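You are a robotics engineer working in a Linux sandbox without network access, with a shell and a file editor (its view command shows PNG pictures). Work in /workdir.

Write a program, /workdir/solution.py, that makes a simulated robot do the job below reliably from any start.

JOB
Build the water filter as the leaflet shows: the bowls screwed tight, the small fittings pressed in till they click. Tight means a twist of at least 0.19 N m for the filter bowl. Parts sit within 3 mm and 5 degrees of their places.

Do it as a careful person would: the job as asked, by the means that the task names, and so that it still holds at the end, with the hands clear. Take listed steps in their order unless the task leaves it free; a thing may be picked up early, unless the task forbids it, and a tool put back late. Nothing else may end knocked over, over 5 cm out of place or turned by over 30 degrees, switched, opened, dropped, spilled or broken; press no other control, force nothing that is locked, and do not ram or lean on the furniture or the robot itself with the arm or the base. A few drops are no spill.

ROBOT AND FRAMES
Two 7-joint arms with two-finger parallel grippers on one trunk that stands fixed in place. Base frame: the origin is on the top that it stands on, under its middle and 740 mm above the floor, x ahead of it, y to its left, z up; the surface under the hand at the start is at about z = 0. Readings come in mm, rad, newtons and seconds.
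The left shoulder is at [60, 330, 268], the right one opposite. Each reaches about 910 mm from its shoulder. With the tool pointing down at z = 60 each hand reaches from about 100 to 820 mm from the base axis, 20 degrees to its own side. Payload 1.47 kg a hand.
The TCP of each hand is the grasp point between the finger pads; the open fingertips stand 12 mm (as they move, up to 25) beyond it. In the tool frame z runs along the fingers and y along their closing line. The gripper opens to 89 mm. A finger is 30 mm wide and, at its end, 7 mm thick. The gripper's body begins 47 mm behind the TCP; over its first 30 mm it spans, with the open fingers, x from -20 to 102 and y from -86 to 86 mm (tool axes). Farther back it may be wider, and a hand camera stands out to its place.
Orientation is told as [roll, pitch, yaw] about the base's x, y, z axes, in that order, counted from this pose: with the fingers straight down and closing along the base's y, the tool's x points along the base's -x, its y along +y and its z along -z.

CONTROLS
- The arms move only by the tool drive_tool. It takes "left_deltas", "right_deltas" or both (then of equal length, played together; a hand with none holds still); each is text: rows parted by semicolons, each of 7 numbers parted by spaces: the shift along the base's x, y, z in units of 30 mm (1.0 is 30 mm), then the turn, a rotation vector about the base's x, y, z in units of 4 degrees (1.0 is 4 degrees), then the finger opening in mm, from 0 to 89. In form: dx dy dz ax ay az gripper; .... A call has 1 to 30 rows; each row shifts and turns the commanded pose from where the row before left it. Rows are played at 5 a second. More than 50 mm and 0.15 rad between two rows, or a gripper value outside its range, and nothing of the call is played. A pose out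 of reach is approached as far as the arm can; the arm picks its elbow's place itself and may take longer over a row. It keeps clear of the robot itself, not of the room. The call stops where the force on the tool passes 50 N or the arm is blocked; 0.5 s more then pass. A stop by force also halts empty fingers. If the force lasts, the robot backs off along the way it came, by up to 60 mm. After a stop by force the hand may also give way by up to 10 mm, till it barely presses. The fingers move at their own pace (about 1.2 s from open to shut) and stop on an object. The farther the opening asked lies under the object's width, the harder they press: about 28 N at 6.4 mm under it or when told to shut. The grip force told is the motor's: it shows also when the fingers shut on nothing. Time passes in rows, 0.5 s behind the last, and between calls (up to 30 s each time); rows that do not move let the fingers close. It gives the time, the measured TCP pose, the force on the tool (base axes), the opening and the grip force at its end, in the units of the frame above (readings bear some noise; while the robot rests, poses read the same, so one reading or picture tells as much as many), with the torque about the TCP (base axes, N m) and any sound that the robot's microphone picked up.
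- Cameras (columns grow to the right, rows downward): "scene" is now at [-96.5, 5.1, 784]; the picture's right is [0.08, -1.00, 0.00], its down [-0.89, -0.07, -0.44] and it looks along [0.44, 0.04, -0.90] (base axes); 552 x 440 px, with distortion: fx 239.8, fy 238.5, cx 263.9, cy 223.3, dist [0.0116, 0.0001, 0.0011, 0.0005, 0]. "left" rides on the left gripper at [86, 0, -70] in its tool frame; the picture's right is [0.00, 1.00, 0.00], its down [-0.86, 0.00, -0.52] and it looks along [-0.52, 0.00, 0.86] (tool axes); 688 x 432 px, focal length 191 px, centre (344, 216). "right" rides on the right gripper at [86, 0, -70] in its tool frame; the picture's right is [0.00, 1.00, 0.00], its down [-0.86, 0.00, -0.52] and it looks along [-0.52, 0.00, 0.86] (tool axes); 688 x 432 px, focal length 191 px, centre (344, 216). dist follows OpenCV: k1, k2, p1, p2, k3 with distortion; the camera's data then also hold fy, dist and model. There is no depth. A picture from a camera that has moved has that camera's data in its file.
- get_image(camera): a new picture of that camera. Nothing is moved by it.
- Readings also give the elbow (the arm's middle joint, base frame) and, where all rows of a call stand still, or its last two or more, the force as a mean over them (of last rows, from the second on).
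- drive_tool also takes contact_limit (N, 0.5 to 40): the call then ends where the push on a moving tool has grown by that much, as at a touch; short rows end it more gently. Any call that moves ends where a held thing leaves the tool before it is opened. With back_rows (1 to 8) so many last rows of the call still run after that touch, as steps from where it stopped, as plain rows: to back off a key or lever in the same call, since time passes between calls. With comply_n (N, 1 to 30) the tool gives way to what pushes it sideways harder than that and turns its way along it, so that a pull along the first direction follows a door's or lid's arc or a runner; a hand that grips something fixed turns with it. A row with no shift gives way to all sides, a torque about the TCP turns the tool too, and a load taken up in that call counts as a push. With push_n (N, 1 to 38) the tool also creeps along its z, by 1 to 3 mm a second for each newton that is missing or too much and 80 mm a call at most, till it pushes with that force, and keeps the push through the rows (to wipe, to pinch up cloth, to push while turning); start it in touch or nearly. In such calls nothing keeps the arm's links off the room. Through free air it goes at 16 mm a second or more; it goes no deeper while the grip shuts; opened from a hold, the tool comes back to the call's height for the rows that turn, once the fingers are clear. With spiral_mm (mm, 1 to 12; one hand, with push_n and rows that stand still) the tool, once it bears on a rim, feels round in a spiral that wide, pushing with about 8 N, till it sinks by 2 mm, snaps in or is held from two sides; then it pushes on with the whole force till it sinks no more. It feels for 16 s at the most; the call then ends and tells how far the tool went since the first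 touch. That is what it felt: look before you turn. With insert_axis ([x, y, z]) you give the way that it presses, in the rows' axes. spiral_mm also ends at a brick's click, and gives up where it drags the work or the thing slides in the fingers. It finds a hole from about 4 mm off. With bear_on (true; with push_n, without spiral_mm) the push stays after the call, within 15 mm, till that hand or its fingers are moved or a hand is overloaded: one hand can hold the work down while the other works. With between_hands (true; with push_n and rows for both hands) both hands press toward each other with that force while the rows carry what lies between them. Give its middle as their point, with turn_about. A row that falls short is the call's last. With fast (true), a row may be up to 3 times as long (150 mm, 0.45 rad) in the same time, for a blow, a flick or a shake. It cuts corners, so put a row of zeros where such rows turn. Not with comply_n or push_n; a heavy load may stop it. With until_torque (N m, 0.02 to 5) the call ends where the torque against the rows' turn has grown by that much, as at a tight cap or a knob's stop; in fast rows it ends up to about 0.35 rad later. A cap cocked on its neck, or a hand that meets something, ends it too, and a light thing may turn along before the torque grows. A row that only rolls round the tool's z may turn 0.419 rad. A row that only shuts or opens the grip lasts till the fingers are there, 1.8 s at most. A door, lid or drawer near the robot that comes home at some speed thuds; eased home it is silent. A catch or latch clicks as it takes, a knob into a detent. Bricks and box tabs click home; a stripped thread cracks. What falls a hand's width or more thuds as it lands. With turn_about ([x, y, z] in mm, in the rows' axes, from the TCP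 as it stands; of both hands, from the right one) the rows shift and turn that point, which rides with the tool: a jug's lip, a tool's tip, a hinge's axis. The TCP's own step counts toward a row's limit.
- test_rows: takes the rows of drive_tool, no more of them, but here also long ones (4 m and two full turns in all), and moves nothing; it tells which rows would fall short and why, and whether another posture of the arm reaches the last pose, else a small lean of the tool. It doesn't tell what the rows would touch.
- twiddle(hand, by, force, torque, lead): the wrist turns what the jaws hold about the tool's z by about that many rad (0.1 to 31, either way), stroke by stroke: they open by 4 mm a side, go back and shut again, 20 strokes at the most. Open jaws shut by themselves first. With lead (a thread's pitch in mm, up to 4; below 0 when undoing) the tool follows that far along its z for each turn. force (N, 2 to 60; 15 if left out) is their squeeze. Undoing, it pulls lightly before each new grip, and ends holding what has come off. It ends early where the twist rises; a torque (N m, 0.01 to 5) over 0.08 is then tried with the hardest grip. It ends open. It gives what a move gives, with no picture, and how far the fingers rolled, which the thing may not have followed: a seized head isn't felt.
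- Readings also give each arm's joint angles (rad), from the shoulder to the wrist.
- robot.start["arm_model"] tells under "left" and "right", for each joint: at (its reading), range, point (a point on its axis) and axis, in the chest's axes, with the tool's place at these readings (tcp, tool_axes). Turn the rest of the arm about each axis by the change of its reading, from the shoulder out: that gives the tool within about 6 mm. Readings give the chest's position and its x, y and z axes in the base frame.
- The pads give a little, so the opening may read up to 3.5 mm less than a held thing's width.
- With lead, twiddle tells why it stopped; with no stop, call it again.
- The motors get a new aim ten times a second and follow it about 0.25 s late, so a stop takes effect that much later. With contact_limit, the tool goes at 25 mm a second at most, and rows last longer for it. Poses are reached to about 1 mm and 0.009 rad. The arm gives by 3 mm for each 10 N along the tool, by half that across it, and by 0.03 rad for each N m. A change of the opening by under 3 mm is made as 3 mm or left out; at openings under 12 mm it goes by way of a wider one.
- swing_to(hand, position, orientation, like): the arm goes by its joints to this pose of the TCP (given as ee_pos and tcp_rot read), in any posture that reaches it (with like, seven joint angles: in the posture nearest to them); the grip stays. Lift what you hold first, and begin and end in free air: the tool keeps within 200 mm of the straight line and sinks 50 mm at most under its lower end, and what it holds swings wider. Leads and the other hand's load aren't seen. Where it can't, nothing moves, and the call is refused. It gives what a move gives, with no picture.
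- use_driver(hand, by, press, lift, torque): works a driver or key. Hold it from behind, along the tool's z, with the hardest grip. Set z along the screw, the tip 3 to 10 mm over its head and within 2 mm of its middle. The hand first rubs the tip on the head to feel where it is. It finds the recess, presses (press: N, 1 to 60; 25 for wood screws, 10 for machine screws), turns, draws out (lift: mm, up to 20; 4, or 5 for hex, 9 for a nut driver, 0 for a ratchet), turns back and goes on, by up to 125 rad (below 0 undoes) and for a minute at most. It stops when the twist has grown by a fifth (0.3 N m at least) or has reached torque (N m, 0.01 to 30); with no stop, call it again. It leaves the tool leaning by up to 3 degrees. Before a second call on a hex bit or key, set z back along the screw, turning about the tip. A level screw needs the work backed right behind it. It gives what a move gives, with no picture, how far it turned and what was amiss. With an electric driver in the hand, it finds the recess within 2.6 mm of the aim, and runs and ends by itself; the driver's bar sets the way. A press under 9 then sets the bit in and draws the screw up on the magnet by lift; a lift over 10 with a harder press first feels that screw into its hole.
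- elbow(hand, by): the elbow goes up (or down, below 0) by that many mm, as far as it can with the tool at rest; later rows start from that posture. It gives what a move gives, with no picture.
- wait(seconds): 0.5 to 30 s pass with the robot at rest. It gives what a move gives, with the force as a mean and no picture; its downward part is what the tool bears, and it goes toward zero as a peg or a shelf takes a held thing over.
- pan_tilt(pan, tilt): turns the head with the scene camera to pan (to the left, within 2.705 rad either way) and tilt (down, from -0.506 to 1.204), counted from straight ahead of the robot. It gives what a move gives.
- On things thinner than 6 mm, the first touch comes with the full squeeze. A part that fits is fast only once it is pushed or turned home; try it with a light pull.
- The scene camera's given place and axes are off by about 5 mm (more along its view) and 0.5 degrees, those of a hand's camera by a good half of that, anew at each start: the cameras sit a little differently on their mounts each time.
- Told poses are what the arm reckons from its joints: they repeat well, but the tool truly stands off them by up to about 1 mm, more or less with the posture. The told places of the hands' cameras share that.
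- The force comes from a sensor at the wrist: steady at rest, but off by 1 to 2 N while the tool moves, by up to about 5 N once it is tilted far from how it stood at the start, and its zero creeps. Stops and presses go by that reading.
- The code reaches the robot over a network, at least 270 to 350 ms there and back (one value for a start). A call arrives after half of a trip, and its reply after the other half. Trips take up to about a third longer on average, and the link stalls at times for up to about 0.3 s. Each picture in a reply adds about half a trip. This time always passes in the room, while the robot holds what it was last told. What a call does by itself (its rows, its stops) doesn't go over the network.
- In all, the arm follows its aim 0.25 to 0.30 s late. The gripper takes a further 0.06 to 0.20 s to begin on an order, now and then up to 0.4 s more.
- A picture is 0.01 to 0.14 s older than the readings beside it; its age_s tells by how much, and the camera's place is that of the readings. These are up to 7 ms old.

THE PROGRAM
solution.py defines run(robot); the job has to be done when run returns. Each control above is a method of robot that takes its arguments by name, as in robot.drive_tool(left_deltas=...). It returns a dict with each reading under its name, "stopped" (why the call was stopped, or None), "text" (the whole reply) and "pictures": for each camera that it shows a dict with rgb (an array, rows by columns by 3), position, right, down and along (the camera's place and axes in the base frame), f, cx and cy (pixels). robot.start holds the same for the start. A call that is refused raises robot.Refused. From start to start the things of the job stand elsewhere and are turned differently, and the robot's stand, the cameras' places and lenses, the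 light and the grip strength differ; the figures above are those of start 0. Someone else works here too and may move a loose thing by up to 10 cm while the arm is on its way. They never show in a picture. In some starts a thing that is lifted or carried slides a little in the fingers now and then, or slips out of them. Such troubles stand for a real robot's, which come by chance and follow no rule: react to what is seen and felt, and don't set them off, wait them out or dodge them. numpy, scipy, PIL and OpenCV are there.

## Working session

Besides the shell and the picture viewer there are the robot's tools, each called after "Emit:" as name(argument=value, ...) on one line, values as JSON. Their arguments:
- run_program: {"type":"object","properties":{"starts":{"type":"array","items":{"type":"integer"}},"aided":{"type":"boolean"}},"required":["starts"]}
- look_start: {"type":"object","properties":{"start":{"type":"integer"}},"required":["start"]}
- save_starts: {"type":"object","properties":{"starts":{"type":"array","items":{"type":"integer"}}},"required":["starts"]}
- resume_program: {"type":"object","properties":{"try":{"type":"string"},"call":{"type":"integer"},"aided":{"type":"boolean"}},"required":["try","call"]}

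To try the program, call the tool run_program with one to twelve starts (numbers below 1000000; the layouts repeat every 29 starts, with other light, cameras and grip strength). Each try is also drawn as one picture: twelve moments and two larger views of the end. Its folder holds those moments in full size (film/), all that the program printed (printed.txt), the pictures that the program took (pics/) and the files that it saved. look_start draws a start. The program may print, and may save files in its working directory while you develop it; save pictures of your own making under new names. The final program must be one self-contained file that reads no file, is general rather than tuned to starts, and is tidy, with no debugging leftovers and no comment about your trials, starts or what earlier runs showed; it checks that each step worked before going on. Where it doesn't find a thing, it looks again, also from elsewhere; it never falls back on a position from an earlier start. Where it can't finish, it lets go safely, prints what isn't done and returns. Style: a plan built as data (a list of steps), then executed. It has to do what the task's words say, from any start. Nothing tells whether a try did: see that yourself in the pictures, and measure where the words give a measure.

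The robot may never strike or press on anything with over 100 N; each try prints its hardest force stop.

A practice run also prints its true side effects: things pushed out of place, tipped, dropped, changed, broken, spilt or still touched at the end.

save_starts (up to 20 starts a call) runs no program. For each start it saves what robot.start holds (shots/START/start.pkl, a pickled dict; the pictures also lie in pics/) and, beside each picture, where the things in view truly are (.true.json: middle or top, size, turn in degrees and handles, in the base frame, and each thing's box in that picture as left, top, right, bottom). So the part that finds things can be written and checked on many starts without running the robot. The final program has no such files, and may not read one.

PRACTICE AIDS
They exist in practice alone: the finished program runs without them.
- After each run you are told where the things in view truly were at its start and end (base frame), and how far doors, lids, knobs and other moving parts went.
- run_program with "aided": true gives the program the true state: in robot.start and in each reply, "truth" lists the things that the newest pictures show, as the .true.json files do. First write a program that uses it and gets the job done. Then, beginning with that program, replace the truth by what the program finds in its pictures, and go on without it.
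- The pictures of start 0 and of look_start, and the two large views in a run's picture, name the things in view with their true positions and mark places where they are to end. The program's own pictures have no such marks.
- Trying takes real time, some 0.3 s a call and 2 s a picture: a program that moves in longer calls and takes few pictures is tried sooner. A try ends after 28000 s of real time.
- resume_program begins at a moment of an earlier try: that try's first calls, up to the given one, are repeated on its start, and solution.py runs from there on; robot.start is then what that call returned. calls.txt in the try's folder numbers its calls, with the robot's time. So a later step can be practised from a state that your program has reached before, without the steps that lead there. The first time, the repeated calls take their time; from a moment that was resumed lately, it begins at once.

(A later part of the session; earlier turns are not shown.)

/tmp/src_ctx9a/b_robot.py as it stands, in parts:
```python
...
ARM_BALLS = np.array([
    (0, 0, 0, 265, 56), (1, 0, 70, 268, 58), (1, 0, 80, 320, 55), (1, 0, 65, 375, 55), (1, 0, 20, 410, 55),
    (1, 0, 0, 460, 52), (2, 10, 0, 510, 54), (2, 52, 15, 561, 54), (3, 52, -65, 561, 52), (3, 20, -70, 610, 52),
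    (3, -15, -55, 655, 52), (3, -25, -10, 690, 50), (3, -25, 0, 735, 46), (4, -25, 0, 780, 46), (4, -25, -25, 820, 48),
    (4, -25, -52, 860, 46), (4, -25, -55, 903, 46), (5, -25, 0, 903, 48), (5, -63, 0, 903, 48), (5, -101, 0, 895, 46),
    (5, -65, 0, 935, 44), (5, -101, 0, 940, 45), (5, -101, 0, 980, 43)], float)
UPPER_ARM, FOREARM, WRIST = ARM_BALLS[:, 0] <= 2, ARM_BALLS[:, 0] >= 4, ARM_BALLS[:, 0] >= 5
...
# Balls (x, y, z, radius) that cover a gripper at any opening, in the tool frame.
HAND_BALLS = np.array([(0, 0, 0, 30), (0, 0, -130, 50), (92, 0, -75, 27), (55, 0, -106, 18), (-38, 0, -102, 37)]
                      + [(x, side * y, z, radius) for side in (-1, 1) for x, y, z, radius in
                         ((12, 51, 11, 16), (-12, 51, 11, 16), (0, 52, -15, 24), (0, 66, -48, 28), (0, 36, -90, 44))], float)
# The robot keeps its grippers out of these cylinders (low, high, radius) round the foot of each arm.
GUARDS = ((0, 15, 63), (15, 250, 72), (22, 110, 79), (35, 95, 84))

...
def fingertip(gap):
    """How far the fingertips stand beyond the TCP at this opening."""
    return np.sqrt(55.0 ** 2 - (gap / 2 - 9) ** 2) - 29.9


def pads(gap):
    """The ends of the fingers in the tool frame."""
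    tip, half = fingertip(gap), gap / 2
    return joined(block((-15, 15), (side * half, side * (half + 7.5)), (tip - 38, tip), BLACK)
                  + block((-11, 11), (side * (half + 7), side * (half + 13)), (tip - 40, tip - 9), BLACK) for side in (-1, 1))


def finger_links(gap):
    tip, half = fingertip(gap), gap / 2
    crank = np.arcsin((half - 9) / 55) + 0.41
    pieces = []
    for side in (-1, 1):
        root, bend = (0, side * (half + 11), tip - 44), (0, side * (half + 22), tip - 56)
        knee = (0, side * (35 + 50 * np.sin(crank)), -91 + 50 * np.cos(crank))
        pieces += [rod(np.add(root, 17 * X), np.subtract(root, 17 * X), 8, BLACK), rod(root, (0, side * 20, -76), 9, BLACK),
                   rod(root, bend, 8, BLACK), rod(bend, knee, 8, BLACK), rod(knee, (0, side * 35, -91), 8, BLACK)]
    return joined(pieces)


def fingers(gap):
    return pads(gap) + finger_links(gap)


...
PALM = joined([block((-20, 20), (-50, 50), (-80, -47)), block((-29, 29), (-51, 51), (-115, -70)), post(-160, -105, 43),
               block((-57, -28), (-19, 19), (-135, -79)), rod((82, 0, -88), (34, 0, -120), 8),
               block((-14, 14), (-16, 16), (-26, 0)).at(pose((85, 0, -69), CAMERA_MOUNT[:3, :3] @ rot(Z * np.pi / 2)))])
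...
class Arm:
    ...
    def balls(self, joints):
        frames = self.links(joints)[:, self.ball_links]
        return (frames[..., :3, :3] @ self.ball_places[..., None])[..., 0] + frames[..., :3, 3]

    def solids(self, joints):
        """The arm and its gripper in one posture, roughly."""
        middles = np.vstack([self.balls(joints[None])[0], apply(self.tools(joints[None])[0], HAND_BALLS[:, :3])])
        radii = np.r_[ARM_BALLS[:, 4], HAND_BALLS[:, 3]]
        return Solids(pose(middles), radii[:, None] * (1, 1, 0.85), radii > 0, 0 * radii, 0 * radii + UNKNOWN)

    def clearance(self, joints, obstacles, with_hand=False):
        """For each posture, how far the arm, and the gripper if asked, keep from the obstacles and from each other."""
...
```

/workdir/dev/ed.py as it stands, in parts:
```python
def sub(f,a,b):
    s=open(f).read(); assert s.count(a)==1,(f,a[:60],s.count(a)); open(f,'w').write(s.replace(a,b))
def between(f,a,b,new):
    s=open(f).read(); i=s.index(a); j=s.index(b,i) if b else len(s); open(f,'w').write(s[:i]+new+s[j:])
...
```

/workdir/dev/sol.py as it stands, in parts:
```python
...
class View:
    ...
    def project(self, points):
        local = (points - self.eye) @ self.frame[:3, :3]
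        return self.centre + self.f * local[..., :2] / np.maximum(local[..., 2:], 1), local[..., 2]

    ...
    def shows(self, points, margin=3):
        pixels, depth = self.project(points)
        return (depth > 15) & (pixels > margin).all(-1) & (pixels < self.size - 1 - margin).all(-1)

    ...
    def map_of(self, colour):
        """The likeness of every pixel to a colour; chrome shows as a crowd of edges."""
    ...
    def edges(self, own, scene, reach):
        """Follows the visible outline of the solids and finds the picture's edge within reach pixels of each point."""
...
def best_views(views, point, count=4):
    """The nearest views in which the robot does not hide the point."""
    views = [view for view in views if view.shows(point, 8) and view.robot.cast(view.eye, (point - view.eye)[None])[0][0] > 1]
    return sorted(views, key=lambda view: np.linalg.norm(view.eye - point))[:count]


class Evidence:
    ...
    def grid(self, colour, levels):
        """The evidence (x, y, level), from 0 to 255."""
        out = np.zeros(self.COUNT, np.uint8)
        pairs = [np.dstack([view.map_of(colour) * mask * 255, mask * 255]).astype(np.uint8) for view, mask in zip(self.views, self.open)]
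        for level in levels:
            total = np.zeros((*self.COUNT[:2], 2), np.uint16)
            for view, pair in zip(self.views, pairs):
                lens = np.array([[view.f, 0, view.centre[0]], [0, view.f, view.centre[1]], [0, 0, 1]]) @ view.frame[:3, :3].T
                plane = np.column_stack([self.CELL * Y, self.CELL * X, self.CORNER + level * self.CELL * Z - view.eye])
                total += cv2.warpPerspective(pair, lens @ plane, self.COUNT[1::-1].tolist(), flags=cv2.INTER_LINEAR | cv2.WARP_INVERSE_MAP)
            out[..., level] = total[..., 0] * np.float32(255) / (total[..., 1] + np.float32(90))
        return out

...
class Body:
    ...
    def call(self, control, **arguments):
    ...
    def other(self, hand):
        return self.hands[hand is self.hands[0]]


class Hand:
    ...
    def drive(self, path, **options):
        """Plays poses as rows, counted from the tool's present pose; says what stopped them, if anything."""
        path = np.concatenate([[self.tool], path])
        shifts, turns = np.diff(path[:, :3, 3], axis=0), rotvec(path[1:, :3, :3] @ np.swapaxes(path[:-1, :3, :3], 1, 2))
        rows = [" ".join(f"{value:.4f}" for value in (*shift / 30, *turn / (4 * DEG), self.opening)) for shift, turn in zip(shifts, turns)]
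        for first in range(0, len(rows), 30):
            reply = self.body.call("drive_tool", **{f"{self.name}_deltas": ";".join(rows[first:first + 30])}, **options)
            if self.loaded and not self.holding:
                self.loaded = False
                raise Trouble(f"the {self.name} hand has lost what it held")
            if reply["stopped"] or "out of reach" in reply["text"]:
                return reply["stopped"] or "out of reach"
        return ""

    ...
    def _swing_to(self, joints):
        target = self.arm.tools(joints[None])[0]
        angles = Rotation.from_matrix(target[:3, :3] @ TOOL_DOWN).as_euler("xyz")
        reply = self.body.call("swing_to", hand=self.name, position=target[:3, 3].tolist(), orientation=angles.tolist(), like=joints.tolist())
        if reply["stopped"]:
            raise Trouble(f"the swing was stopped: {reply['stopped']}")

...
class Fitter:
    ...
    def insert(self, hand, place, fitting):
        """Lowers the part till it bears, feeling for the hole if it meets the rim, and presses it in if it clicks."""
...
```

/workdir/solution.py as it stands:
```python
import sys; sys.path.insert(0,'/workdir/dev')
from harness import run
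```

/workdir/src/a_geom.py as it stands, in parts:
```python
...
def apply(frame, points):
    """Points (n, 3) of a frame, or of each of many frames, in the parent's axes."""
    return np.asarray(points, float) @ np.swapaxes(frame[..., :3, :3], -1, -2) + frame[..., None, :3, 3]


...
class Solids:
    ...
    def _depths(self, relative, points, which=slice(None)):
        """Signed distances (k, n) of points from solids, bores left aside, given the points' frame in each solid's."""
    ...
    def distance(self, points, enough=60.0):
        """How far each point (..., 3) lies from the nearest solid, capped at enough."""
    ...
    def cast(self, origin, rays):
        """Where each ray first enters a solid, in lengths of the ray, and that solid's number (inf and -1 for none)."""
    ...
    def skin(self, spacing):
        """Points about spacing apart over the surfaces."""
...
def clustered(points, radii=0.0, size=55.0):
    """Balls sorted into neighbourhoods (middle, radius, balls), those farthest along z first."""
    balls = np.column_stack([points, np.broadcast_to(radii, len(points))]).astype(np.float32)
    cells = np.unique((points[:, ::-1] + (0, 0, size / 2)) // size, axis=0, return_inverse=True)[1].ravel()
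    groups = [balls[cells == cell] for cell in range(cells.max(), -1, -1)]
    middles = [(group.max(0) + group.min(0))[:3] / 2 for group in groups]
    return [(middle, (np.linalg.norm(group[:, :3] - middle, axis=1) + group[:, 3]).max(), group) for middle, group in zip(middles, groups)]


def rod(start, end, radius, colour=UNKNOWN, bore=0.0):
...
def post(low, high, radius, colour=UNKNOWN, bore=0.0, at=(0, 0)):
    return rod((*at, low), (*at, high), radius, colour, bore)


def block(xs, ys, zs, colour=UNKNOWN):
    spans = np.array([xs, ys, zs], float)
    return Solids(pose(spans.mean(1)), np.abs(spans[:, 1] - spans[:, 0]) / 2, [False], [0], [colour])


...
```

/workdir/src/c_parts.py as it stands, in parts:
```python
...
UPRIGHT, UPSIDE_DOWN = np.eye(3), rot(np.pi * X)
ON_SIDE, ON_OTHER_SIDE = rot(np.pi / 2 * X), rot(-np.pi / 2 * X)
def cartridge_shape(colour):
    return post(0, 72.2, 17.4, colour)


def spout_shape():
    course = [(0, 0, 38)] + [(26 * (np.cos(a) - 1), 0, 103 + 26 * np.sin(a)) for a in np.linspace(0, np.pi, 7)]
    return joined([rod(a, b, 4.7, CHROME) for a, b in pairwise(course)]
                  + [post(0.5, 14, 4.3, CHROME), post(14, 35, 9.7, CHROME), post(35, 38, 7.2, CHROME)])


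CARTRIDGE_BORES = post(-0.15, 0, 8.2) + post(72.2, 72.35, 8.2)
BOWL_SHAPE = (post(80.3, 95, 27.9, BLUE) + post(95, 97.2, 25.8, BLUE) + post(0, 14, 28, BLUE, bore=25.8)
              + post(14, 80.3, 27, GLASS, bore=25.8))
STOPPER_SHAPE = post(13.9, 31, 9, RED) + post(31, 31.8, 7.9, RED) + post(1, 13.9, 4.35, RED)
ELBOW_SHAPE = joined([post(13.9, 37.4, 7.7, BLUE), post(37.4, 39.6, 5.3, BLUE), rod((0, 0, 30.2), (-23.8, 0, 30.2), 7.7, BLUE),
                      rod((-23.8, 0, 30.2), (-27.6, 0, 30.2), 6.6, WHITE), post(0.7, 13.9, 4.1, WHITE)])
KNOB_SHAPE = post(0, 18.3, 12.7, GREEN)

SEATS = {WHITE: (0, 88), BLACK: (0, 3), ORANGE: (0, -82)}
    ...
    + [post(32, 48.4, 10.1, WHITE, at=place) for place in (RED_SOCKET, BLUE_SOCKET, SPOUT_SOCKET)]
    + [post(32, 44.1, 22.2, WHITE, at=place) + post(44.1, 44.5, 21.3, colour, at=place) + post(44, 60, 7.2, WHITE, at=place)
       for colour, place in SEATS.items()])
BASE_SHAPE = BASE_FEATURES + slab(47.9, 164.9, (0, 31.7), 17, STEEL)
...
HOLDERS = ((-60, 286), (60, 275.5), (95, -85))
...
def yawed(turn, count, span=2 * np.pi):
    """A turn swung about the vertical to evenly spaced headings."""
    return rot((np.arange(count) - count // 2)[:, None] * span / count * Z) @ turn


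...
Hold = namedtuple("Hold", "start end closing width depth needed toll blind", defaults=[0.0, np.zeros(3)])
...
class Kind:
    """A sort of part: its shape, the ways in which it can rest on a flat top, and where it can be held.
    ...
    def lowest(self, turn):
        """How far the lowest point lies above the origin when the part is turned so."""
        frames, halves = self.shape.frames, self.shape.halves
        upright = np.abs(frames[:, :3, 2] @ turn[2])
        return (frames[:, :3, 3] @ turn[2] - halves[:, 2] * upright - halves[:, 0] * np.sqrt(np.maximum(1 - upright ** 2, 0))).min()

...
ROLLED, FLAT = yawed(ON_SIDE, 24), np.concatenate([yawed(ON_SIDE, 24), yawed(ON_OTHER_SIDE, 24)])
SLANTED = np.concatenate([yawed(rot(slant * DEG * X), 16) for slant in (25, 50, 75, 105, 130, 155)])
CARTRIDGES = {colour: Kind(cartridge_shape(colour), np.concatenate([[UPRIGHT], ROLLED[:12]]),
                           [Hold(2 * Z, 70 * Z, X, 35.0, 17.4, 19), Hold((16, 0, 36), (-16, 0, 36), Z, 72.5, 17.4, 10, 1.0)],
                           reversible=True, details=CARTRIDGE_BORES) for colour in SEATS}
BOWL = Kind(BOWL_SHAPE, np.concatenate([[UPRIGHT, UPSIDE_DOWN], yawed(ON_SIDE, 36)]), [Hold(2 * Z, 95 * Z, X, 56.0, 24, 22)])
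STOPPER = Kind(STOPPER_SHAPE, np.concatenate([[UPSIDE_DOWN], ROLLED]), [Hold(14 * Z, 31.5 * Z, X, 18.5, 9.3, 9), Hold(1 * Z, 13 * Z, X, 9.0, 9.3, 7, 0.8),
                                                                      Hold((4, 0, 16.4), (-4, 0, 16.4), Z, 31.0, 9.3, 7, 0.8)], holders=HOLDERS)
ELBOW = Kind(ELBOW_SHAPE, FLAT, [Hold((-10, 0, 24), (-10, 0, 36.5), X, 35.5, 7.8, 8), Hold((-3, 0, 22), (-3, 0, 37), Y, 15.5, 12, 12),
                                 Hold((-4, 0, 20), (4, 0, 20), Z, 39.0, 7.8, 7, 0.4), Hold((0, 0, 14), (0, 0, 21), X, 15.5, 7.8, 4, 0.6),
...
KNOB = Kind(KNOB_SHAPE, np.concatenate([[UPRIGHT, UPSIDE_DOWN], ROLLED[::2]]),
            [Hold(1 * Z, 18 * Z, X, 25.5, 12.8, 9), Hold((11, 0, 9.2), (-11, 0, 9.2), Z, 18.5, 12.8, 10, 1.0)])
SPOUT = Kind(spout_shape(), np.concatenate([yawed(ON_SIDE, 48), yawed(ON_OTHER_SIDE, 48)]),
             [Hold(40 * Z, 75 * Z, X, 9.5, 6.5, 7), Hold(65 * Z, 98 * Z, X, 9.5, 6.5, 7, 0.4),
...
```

```bash
cd /workdir; cp -r src /tmp/src_before; cat > dev/rl.py <<'E'
from ed import *
def lines(f,changes):
    L=open(f).read().split('\n')
    for k in sorted(changes,key=lambda k:-(k[0] if isinstance(k,tuple) else k)):
        a,b=k if isinstance(k,tuple) else (k,k)
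        L[a-1:b]=changes[k].strip('\n').split('\n')
    open(f,'w').write('\n'.join(L))
E
sed -n '21,23p;45,46p;56,57p;77,80p' src/b_robot.py; sed -n '21,22p;27,32p;100,103p;126,142p' src/c_parts.py; python3 - <<'E'
import sys; sys.path.insert(0,'dev')
from rl import *
lines(A,{153:'''
        local = rows[:, :3] @ np.transpose(points).astype(np.float32) + rows[:, 3:]
        x, y, z = np.abs(local).reshape(3, len(relative), len(points))''',
179:'''
                depths = self._depths(back[which] @ frames[some], balls[:, :3], which)
                np.minimum.at(out, some, (depths - balls[:, 3]).min(1))''',
260:'''
    return [(middle, (np.linalg.norm(group[:, :3] - middle, axis=1) + group[:, 3]).max(), group)
            for middle, group in zip(middles, groups)]'''})
lines(B,{(21,23):'''
HAND_BALLS = np.array(
    [(0, 0, 0, 30), (0, 0, -130, 50), (92, 0, -75, 27), (55, 0, -106, 18), (-38, 0, -102, 37)]
    + [(x, side * y, z, radius) for side in (-1, 1) for x, y, z, radius in
       ((12, 51, 11, 16), (-12, 51, 11, 16), (0, 52, -15, 24), (0, 66, -48, 28), (0, 36, -90, 44))], float)''',
46:'''
                  + block((-11, 11), (side * (half + 7), side * (half + 13)), (tip - 40, tip - 9), BLACK)
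                  for side in (-1, 1))''',
(56,57):'''
        pieces += [rod(np.add(root, 17 * X), np.subtract(root, 17 * X), 8, BLACK),
                   rod(root, (0, side * 20, -76), 9, BLACK), rod(root, bend, 8, BLACK), rod(bend, knee, 8, BLACK),
                   rod(knee, (0, side * 35, -91), 8, BLACK)]''',
78:'''
    tips = np.vstack([pads(wide).skin(10.0), tips[tips[:, 2] > fingertip(shut) - 1]])
    palm = palm[PALM.distance(palm) > -0.5]''',
(129,130):'''
        outer = np.concatenate([balls[:, WRIST], apply(tools, HAND_BALLS[:, :3])], 1)
        radii = np.r_[ARM_BALLS[WRIST, 4], HAND_BALLS[:, 3]][:, None] + ARM_BALLS[UPPER_ARM, 4]
        apart = np.linalg.norm(outer[:, :, None] - balls[:, None, UPPER_ARM], axis=3) - radii''',
152:'''
        """Postures, with the elbow swung to various sides, that reach the targets, and which target each reaches."""''',
191:'''
        near = np.linalg.norm((wrists - self.foot)[..., :2], axis=-1)
        far = np.linalg.norm(wrists - self.foot - 268 * Z, axis=-1)''',
198:'''
        swung = 0.25 * np.abs(joints[..., 2]) + 0.15 * np.abs(joints[..., 4])
        return cramped + swung + np.maximum(-joints[..., 1] - 1.2, 0)'''})
lines(D,{77:'''
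            spacing = max(solids.halves[k].max() / 4, solids.halves[k].min() / 2)
            pixels, depth = self.project(solids[k:k + 1].skin(spacing))''',
79:'''
                corners = np.clip(pixels[depth > 5], -9000, 9000).round().astype(np.int32)
                cv2.fillConvexPoly(mask, cv2.convexHull(corners), 1)''',
93:'''
        rays = self.rays(np.concatenate([pixels - 1.2 * normals, pixels + 1.2 * normals, pixels]))
        hits, numbers = all_.cast(self.eye, rays)''',
133:'''
        scale = self.f / np.maximum(depth, 1)
        rates = np.column_stack([edges.normals, -slant]) @ self.frame[:3, :3].T * scale[:, None]''',
170:'''
    views = [view for view in views
             if view.shows(point, 8) and view.robot.cast(view.eye, (point - view.eye)[None])[0][0] > 1]''',
192:'''
        pairs = [np.dstack([view.map_of(colour) * mask * 255, mask * 255]).astype(np.uint8)
                 for view, mask in zip(self.views, self.open)]''',
196:'''
                lens = np.array([[view.f, 0, view.centre[0]], [0, view.f, view.centre[1]], [0, 0, 1]])''',
198:'''
                total += cv2.warpPerspective(pair, lens @ view.frame[:3, :3].T @ plane, self.COUNT[1::-1].tolist(),
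                                             flags=cv2.INTER_LINEAR | cv2.WARP_INVERSE_MAP)''',
232:'''
            own = place + ends @ turn.T
            if all(np.linalg.norm(own - apply(other, ends), axis=1).max() > apart for other in picked):''',
243:'''
            values = grids[colour].take((cells @ strides)[:, None] + steps @ strides, mode="clip")
            total = total + weight * values.mean(1)'''})
lines(E,{52:'''
        gripper = (fingers(other.gap) + PALM).at(other.tool)
        return self.body.frame + other.arm.solids(other.joints)[:len(ARM_BALLS)] + gripper''',
71:'''
        rows = [" ".join(f"{value:.4f}" for value in (*shift / 30, *turn / (4 * DEG), self.opening))
                for shift, turn in zip(shifts, turns)]''',
110:'''
        reply = self.body.call("swing_to", hand=self.name, position=target[:3, 3].tolist(), orientation=angles.tolist(),
                               like=joints.tolist())''',
124:'''
            passed = np.linspace(a, b, int(np.abs(b - a).max() / 0.06) + 2)
            return self.arm.clearance(passed, obstacles, True).min() >= needed'''})
between(C,'ELBOW_SHAPE = joined','KNOB_SHAPE =','''ELBOW_SHAPE = (post(13.9, 37.4, 7.7, BLUE) + post(37.4, 39.6, 5.3, BLUE)
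               + rod((0, 0, 30.2), (-23.8, 0, 30.2), 7.7, BLUE) + rod((-23.8, 0, 30.2), (-27.6, 0, 30.2), 6.6, WHITE)
               + post(0.7, 13.9, 4.1, WHITE))
''')
sub(C,'''post(44.1, 44.5, 21.3, colour, at=place) + post(44, 60, 7.2, WHITE, at=place)
       for colour, place in SEATS.items()])''','''post(44.1, 44.5, 21.3, colour, at=place)
       + post(44, 60, 7.2, WHITE, at=place) for colour, place in SEATS.items()])''')
sub(C,'''        return (frames[:, :3, 3] @ turn[2] - halves[:, 2] * upright - halves[:, 0] * np.sqrt(np.maximum(1 - upright ** 2, 0))).min()''',
'''        level = np.sqrt(np.maximum(1 - upright ** 2, 0))
        return (frames[:, :3, 3] @ turn[2] - halves[:, 2] * upright - halves[:, 0] * level).min()''')
between(C,'CARTRIDGES = {',None,'''CARTRIDGES = {colour: Kind(cartridge_shape(colour), np.concatenate([[UPRIGHT], ROLLED[:12]]),
                           [Hold(2 * Z, 70 * Z, X, 35.0, 17.4, 19),
                            Hold((16, 0, 36), (-16, 0, 36), Z, 72.5, 17.4, 10, 1.0)],
                           reversible=True, details=CARTRIDGE_BORES) for colour in SEATS}
BOWL = Kind(BOWL_SHAPE, np.concatenate([[UPRIGHT, UPSIDE_DOWN], yawed(ON_SIDE, 36)]),
            [Hold(2 * Z, 95 * Z, X, 56.0, 24, 22)])
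STOPPER = Kind(STOPPER_SHAPE, np.concatenate([[UPSIDE_DOWN], ROLLED]),
               [Hold(14 * Z, 31.5 * Z, X, 18.5, 9.3, 9),
                Hold(1 * Z, 13 * Z, X, 9.0, 9.3, 7, 0.8),
                Hold((4, 0, 16.4), (-4, 0, 16.4), Z, 31.0, 9.3, 7, 0.8)], holders=HOLDERS)
ELBOW = Kind(ELBOW_SHAPE, FLAT,
             [Hold((-10, 0, 24), (-10, 0, 36.5), X, 35.5, 7.8, 8),
              Hold((-3, 0, 22), (-3, 0, 37), Y, 15.5, 12, 12),
              Hold((-4, 0, 20), (4, 0, 20), Z, 39.0, 7.8, 7, 0.4),
              Hold((0, 0, 14), (0, 0, 21), X, 15.5, 7.8, 4, 0.6),
              Hold((-23, 0, 30.2), (-10, 0, 30.2), Z, 15.5, 7.8, 8, 0.6)], holders=HOLDERS)
KNOB = Kind(KNOB_SHAPE, np.concatenate([[UPRIGHT, UPSIDE_DOWN], ROLLED[::2]]),
            [Hold(1 * Z, 18 * Z, X, 25.5, 12.8, 9),
             Hold((11, 0, 9.2), (-11, 0, 9.2), Z, 18.5, 12.8, 10, 1.0)])
SPOUT = Kind(spout_shape(), np.concatenate([yawed(ON_SIDE, 48), yawed(ON_OTHER_SIDE, 48)]),
             [Hold(40 * Z, 75 * Z, X, 9.5, 6.5, 7),
              Hold(65 * Z, 98 * Z, X, 9.5, 6.5, 7, 0.4),
              Hold((-5, 0, 93), (-5, 0, 121), Y, 9.5, 15, 22, 0.8, blind=-X)], holders=HOLDERS[2:], sure=0.5)
''')
E
grep -n "" src/*.py | awk '{l=$0; sub(/^[^:]*:[0-9]*:/,"",l); if (length(l)>120 && l !~ /^ *note\(/) print}' | sed 's/^src\/\(.\)_[a-z]*.py/\1/'
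```

```text
HAND_BALLS = np.array([(0, 0, 0, 30), (0, 0, -130, 50), (92, 0, -75, 27), (55, 0, -106, 18), (-38, 0, -102, 37)]
                      + [(x, side * y, z, radius) for side in (-1, 1) for x, y, z, radius in
                         ((12, 51, 11, 16), (-12, 51, 11, 16), (0, 52, -15, 24), (0, 66, -48, 28), (0, 36, -90, 44))], float)
    return joined(block((-15, 15), (side * half, side * (half + 7.5)), (tip - 38, tip), BLACK)
                  + block((-11, 11), (side * (half + 7), side * (half + 13)), (tip - 40, tip - 9), BLACK) for side in (-1, 1))
        pieces += [rod(np.add(root, 17 * X), np.subtract(root, 17 * X), 8, BLACK), rod(root, (0, side * 20, -76), 9, BLACK),
                   rod(root, bend, 8, BLACK), rod(bend, knee, 8, BLACK), rod(knee, (0, side * 35, -91), 8, BLACK)]
    tips, palm, beads = pads(shut).skin(10.0), PALM.skin(17.0), finger_links(wide).beads()
    tips, palm = np.vstack([pads(wide).skin(10.0), tips[tips[:, 2] > fingertip(shut) - 1]]), palm[PALM.distance(palm) > -0.5]
    return (clustered(np.vstack([tips, beads[:, :3]]), np.r_[np.zeros(len(tips)), beads[:, 3] + 2], 70.0)
            + clustered(palm, 7.0, 110.0))
ELBOW_SHAPE = joined([post(13.9, 37.4, 7.7, BLUE), post(37.4, 39.6, 5.3, BLUE), rod((0, 0, 30.2), (-23.8, 0, 30.2), 7.7, BLUE),
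                      rod((-23.8, 0, 30.2), (-27.6, 0, 30.2), 6.6, WHITE), post(0.7, 13.9, 4.1, WHITE)])
BASE_FEATURES = joined(
    [post(32, 32.3, 14.7, RED, at=RED_SOCKET), post(32, 32.3, 14.7, BLUE, at=BLUE_SOCKET),
     post(32, 35, 10.5, at=KNOB_SHAFT), post(35, 50, 3, at=KNOB_SHAFT)]
    + [post(32, 48.4, 10.1, WHITE, at=place) for place in (RED_SOCKET, BLUE_SOCKET, SPOUT_SOCKET)]
    + [post(32, 44.1, 22.2, WHITE, at=place) + post(44.1, 44.5, 21.3, colour, at=place) + post(44, 60, 7.2, WHITE, at=place)
       for colour, place in SEATS.items()])
        """How far the lowest point lies above the origin when the part is turned so."""
        frames, halves = self.shape.frames, self.shape.halves
        upright = np.abs(frames[:, :3, 2] @ turn[2])
        return (frames[:, :3, 3] @ turn[2] - halves[:, 2] * upright - halves[:, 0] * np.sqrt(np.maximum(1 - upright ** 2, 0))).min()
ROLLED, FLAT = yawed(ON_SIDE, 24), np.concatenate([yawed(ON_SIDE, 24), yawed(ON_OTHER_SIDE, 24)])
SLANTED = np.concatenate([yawed(rot(slant * DEG * X), 16) for slant in (25, 50, 75, 105, 130, 155)])
CARTRIDGES = {colour: Kind(cartridge_shape(colour), np.concatenate([[UPRIGHT], ROLLED[:12]]),
                           [Hold(2 * Z, 70 * Z, X, 35.0, 17.4, 19), Hold((16, 0, 36), (-16, 0, 36), Z, 72.5, 17.4, 10, 1.0)],
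                           reversible=True, details=CARTRIDGE_BORES) for colour in SEATS}
BOWL = Kind(BOWL_SHAPE, np.concatenate([[UPRIGHT, UPSIDE_DOWN], yawed(ON_SIDE, 36)]), [Hold(2 * Z, 95 * Z, X, 56.0, 24, 22)])
STOPPER = Kind(STOPPER_SHAPE, np.concatenate([[UPSIDE_DOWN], ROLLED]), [Hold(14 * Z, 31.5 * Z, X, 18.5, 9.3, 9), Hold(1 * Z, 13 * Z, X, 9.0, 9.3, 7, 0.8),
                                                                      Hold((4, 0, 16.4), (-4, 0, 16.4), Z, 31.0, 9.3, 7, 0.8)], holders=HOLDERS)
ELBOW = Kind(ELBOW_SHAPE, FLAT, [Hold((-10, 0, 24), (-10, 0, 36.5), X, 35.5, 7.8, 8), Hold((-3, 0, 22), (-3, 0, 37), Y, 15.5, 12, 12),
                                 Hold((-4, 0, 20), (4, 0, 20), Z, 39.0, 7.8, 7, 0.4), Hold((0, 0, 14), (0, 0, 21), X, 15.5, 7.8, 4, 0.6),
                                 Hold((-23, 0, 30.2), (-10, 0, 30.2), Z, 15.5, 7.8, 8, 0.6)], holders=HOLDERS)
KNOB = Kind(KNOB_SHAPE, np.concatenate([[UPRIGHT, UPSIDE_DOWN], ROLLED[::2]]),
            [Hold(1 * Z, 18 * Z, X, 25.5, 12.8, 9), Hold((11, 0, 9.2), (-11, 0, 9.2), Z, 18.5, 12.8, 10, 1.0)])
SPOUT = Kind(spout_shape(), np.concatenate([yawed(ON_SIDE, 48), yawed(ON_OTHER_SIDE, 48)]),
             [Hold(40 * Z, 75 * Z, X, 9.5, 6.5, 7), Hold(65 * Z, 98 * Z, X, 9.5, 6.5, 7, 0.4),
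              Hold((-5, 0, 93), (-5, 0, 121), Y, 9.5, 15, 22, 0.8, blind=-X)], holders=HOLDERS[2:], sure=0.5)
f:10:    """A part: its pose if that is known, its pose in the base's frame once it is mounted, and what has been learnt of it."""
f:44:        askew = [other for other in self.loose() if other.pose is not None and other.kind.round and 0.04 < abs(other.pose[2, 2]) < 0.9]
f:46:        return [other for other in askew if other is not part and prop.distance(apply(other.pose, other.kind.skin)).min() < 4]
f:63:                  (LEAFLET_BULK.grown(1 + 9 * margin), self.leaflet)] + [(TABLE, np.eye(4)), (BOARD_BULK, self.board)] * flat
f:64:        things += [(part.kind.shape.grown(margin * (3 if part.seat is None else 1)), part.pose) for part in self.parts if part is not without]
f:82:            near = self.board is None or (np.abs((places - self.board[:2, 3]) @ self.board[:2, :2]) < (405, 590)).all(-1)
f:113:        return shifted(turned(frame, tilt, centre), -drop * Z) if abs(drop) < 5 and np.abs(tilt).max() < 7.9 * DEG else None
f:117:        views, mounted = evidence.views, joined(part.kind.shape.at(part.seat) for part in self.parts if part.seat is not None)
f:123:        beige = cv2.morphologyEx((evidence.grid(BEIGE, [2])[..., 2] > 110).astype(np.uint8), cv2.MORPH_OPEN, np.ones((5, 5)))
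f:124:        patches = [Evidence.CORNER[:2] + line[:, 0, ::-1] * Evidence.CELL[:2] for line in cv2.findContours(beige, cv2.RETR_EXTERNAL, 2)[0]]
f:143:        """Finds the loose parts: first those that are still where they were, then the others, then any that has come off."""
f:152:            if part.seat is not None and tuple(part.seat[:2, 3]) not in covered and self.refit(part, part.pose, evidence.views).match < 0.3:
f:159:        others = joined(other.kind.shape.at(other.pose) for other in self.parts if other is not part and other.pose is not None)
f:187:        return any((scene.cast(view.eye, points - view.eye)[0] > 0.98).mean() > 0.5 for view in best_views(views, points.mean(0)))
f:205:            if facing > 0.4 and view.shows(face).all() and (scene + view.robot).cast(view.eye, face - view.eye)[0].min() > 1:
f:215:        return fit(part.kind.shape, guess, views, self.solids(part.pose), firm, reaches, part.kind.middle if pivot is None else pivot)
g:27:        acrosses = np.r_[hold.depth - 1.6, hold.depth - 4, 15] if abs(np.sin(lean)) < 0.1 else hold.depth - np.array([1.6, 3.2, 5, 7, 9.3, 12, -3, -7])
g:36:        costs = 0.9 * (1 - np.minimum(covered / min(length, 28), 1)) + 0.03 * (15 - deepest) + 3 * np.exp(-deepest / 2.5) + lever / 150
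g:43:        found += [(frames[k], hold.width, costs[k] + hold.toll + 2 * (turn[:, 0] @ hold.blind > 0), group) for k in kept]
g:52:        turn, behind = rot(lean) @ axes_along(-Z, heading), centre + aside * side - np.arange(10, 90, 2.5)[:, None] * way
g:53:        tools = inverse(place) @ pose((behind - fingertip(0) * turn[:, 2]) * (1, 1, 0) + (height - (tips @ turn[2]).min()) * Z, turn)
g:54:        found += [(tool, 0.0, abs(aside) / 3) for tool in tools[kind.shape.clearance(tools, hand_body(0, 0), 4.0) > 3.5][:1]]
g:69:    places = np.hstack([centre[:2] + np.hstack([arc.real, arc.imag]) + behind * turns[:, :2, 2], start[2, 3] + 0 * share])
g:70:    pace = np.maximum(np.linalg.norm(np.diff(places, axis=0), axis=1) / 25, (abs(heading) + np.linalg.norm(leans[1] - leans[0])) / 240 / 0.115)
g:80:    """Two poses that lead from the tool's to where the open hand can swing: straight up, and then ahead of the robot."""
g:81:    shifts = np.array(sorted(product(range(0, 120, 20), [0], range(60, 270, 15)), key=lambda shift: 2 * shift[0] + shift[2]))
g:91:        if (shape + guards.grown(1)).clearance(line_of_poses(place, shifted(place, 100 * Z), 5), hand_body(width + 10, width + 10), 1.0).min() > 0:
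g:97:    """Tool poses from which the camera sees much of the points, and from other sides than the eyes do; the best first."""
g:123:        """Rates the grasps at like poses by their lean, their nearness to other things, the arm's reach and past trouble."""
g:137:            own[free] += np.where((room > 8) & (hand_clearance(tools, parked) > 13), np.exp(-np.maximum(room, 0) / 25), np.inf)
g:151:        worth = gaps - 0.05 * np.linalg.norm(spots - self.part.pose[:3, 3], axis=1) - 0.2 * np.abs(spots[:, 0] - 340) - 0.05 * np.abs(spots[:, 1])
g:163:        others = joined(part.kind.shape.at(part.pose) for part in self.bench.parts if part is not self.part and part.pose is not None)
g:164:        return [self.station(kind.alike(one), 1.4) for one in self.bench.holders(kind) if others.distance(one[:3, 3] + 20 * Z) > 25]
g:170:        return [self.station(kind.resting(turn, spot)[None], 1.4 + 2 * slant) for spot in islice(self.spots(), 3) for turn in turns]
g:183:        far = [one for one in self.stands() + self.beds() + self.beds(30 * DEG) if np.linalg.norm((one.poses[0] - self.part.pose)[:3, 3]) > 110]
g:189:        walls, centre = bench.obstacles(self.part, 0.0, flat=False) + self.body.frame.grown(-4), apply(place, [kind.centre])[0]
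g:194:            climbs = bench.floor(centre + 1.4 * steps * way) > max(bench.floor(centre), apply(place, kind.skin)[:, 2].min() + 2)
g:204:                    rated.append((effort - walls.distance(centre + steps[k] * way, 100.0) / 50, Station(place[None], costs, 0.0, pushes), end))
g:211:        """Works out the cheapest chain of moves from the first station to one of the ends, learning from those that fail."""
g:231:        totals = source.costs.min(2) + target.costs.min(2) + 0.2 * np.array([[hand is not self.body.active] for hand in self.body.hands])
g:255:        legs = np.concatenate([through([hover, above, before, pick], step=12), through([place, after, *leave], step=12)])
g:261:        for lift, across in self._carries(side, pick, place, grasp, width) if width else [(np.zeros(3), np.array([pick, place]))]:
g:262:            path = through([hover, above, before, pick, shifted(pick, lift), *across, place, after, *leave], step=30, turn_step=0.14)
g:272:                effort = arm.strain(passed).max(1) + 2 * np.exp(-gaps / 15) + 0.03 * np.abs(starts[fine] - hand.joints).sum(1)
g:280:        """The first shift of the gripped part: straight up or, beside something tall, back along the fingers; or None."""
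g:285:            away, up = through([pick, shifted(pick, lift)], step=8), through([shifted(pick, lift), shifted(pick, lift + 90 * Z)], step=15)
g:296:        out, obstacles, foot, shut = shifted(pick, lift), self.obstacles[side], self.body.hands[side].arm.foot, hand_body(width, width)
g:303:                        and obstacles.clearance(across, shut, 11.0).min() > 10 and self.guards.clearance(across, shut, 1.0).min() > 0):
h:9:UNSEEN = block((-300, 900), (-900, 900), (-50, 180)) + block((520, 900), (-900, 900), (0, 290)) + block((650, 900), (-900, 900), (0, 900))
h:68:                hand.go_to([pose((x, hand.side * y, 250), tool_turn(yaw=hand.side * heading * DEG))], UNSEEN + known + hand.surroundings())
h:76:        hand = min(self.body.hands, key=lambda hand: hand.arm.awkwardness(point + 360 * Z) + 0.15 * (hand is not self.body.active))
h:85:        tools = tools[(hand_clearance(tools, obstacles) > 25) & np.isfinite(hand.arm.awkwardness(tools[:, :3, 3] - 270 * tools[:, :3, 2]))]
h:125:            if other is not part and other.pose is not None and not other.missed and np.linalg.norm((other.pose - part.pose)[:3, 3]) < 220:
h:137:            aside, below = (self.bench.obstacles(part, 0.0, flat).clearance(poses, hand_body(width, width + play), 4.0).min() for flat in (False, True))
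h:138:            if aside > needed and below > -1.5 and self.body.guards.clearance(poses, hand_body(width, width + play), 4.0).min() > 2 * needed - 5:
h:143:        """Sets the open fingers round the part, looking twice on the way; gives the part's pose as the move means it."""
h:180:        Things of the part's own colour count as larger than they are, so that their outline is not taken for the part's.
h:187:        by_edges = kind.shape.painted(CHROME) + kind.details.painted(BLACK), scene + alike[alike.colours != GLASS].painted(CHROME), 0.08
h:190:            guess = shifted(turned(part.pose, slip.swing * closing, grip), slip.slide * cross(closing, cross(closing, Z)))
h:192:            moved, swung = min(kind.apart(found.pose, part.pose), 15), min(angle_between(found.pose[:3, 2], part.pose[:3, 2]), 0.33)
h:202:        found = fit(shape, known, [view], bench.solids(known), firmness((3, 3, 0.7), (0.002, 0.002, 0.01)), (12, 6, 3, 2),
h:285:            hand.travel(at_height(hand.tool, height), *move.across[nearest::-1], at_height(shifted(pick, move.lift), height))
h:335:        base = fit(BASE_SHAPE, bench.base, [view], bench.solids(bench.base), firmness((3, 3, 0.05), (0.0005, 0.0005, 0.006)), (10, 5, 2), seat[:3, 3])
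h:349:        """Turns a bowl down its thread, stroke by stroke, till it is tight; where it jams early, it is turned back once."""
h:383:        """The poses by which the hand can roll about the vertical in such steps; going clockwise it follows the thread."""
h:385:        poses = pose(hand.tool[:3, 3] + np.minimum(angles, 0) * THREAD_LEAD / (2 * np.pi) * Z, rot(angles * Z) @ hand.tool[:3, :3])
h:388:        free = (hand.arm.room(passed) > min(0.15, hand.arm.room(hand.joints) - 0.002)) & (hand.arm.clearance(passed, obstacles) > 8)
h:408:        """Takes the spout by its bend, so that the flat pads turn it to its heading, stands it upright and presses it in."""
i:25:                                              and np.allclose(part.seat[:2, 3], step.place[:2]) for part in bench.parts)]
```

```bash
cd /workdir; cat dev/rl.py; wc -l src/*.py; grep -n "" src/*.py | awk '{l=$0; sub(/^[^:]*:[0-9]*:/,"",l); if (length(l)>120 && l !~ /^ *note\(/) print}' | wc -l; cat dev/build.sh; cat dev/final.py
```

```text
from ed import *
def lines(f,changes):
    L=open(f).read().split('\n')
    for k in sorted(changes,key=lambda k:-(k[0] if isinstance(k,tuple) else k)):
        a,b=k if isinstance(k,tuple) else (k,k)
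        L[a-1:b]=changes[k].strip('\n').split('\n')
    open(f,'w').write('\n'.join(L))
   294 src/a_geom.py
   212 src/b_robot.py
   152 src/c_parts.py
   253 src/d_vision.py
   152 src/e_motion.py
   226 src/f_bench.py
   305 src/g_plan.py
   447 src/h_work.py
   103 src/i_job.py
  2144 total
69
#!/bin/bash
cd /workdir; cat src/[a-z]_*.py > dev/sol.py
import re,glob
s=''.join(open(f).read() for f in sorted(glob.glob('/workdir/src/[a-z]_*.py')))
s=re.sub(r'\n\ndef note\(.*?\n(?:    .*\n)*','',s)
s=''.join(l for l in s.splitlines(True) if not re.search(r'^\s*note\(|# DEV$|self\.why|self\.total',l.rstrip()))
s=re.sub(r'\n+# -{60,}(.*)\n+',lambda m:'\n\n\n# '+'-'*100+m[1]+'\n\n',s)
s=re.sub(r'(# -{60,}.*\n\n)(def |class |@)',r'\1\n\2',s) if False else s
assert 'note(' not in s and 'DEV' not in s
compile(s,'s','exec'); open('/workdir/solution.py','w').write(s); print(len(s.splitlines()),'lines')
```

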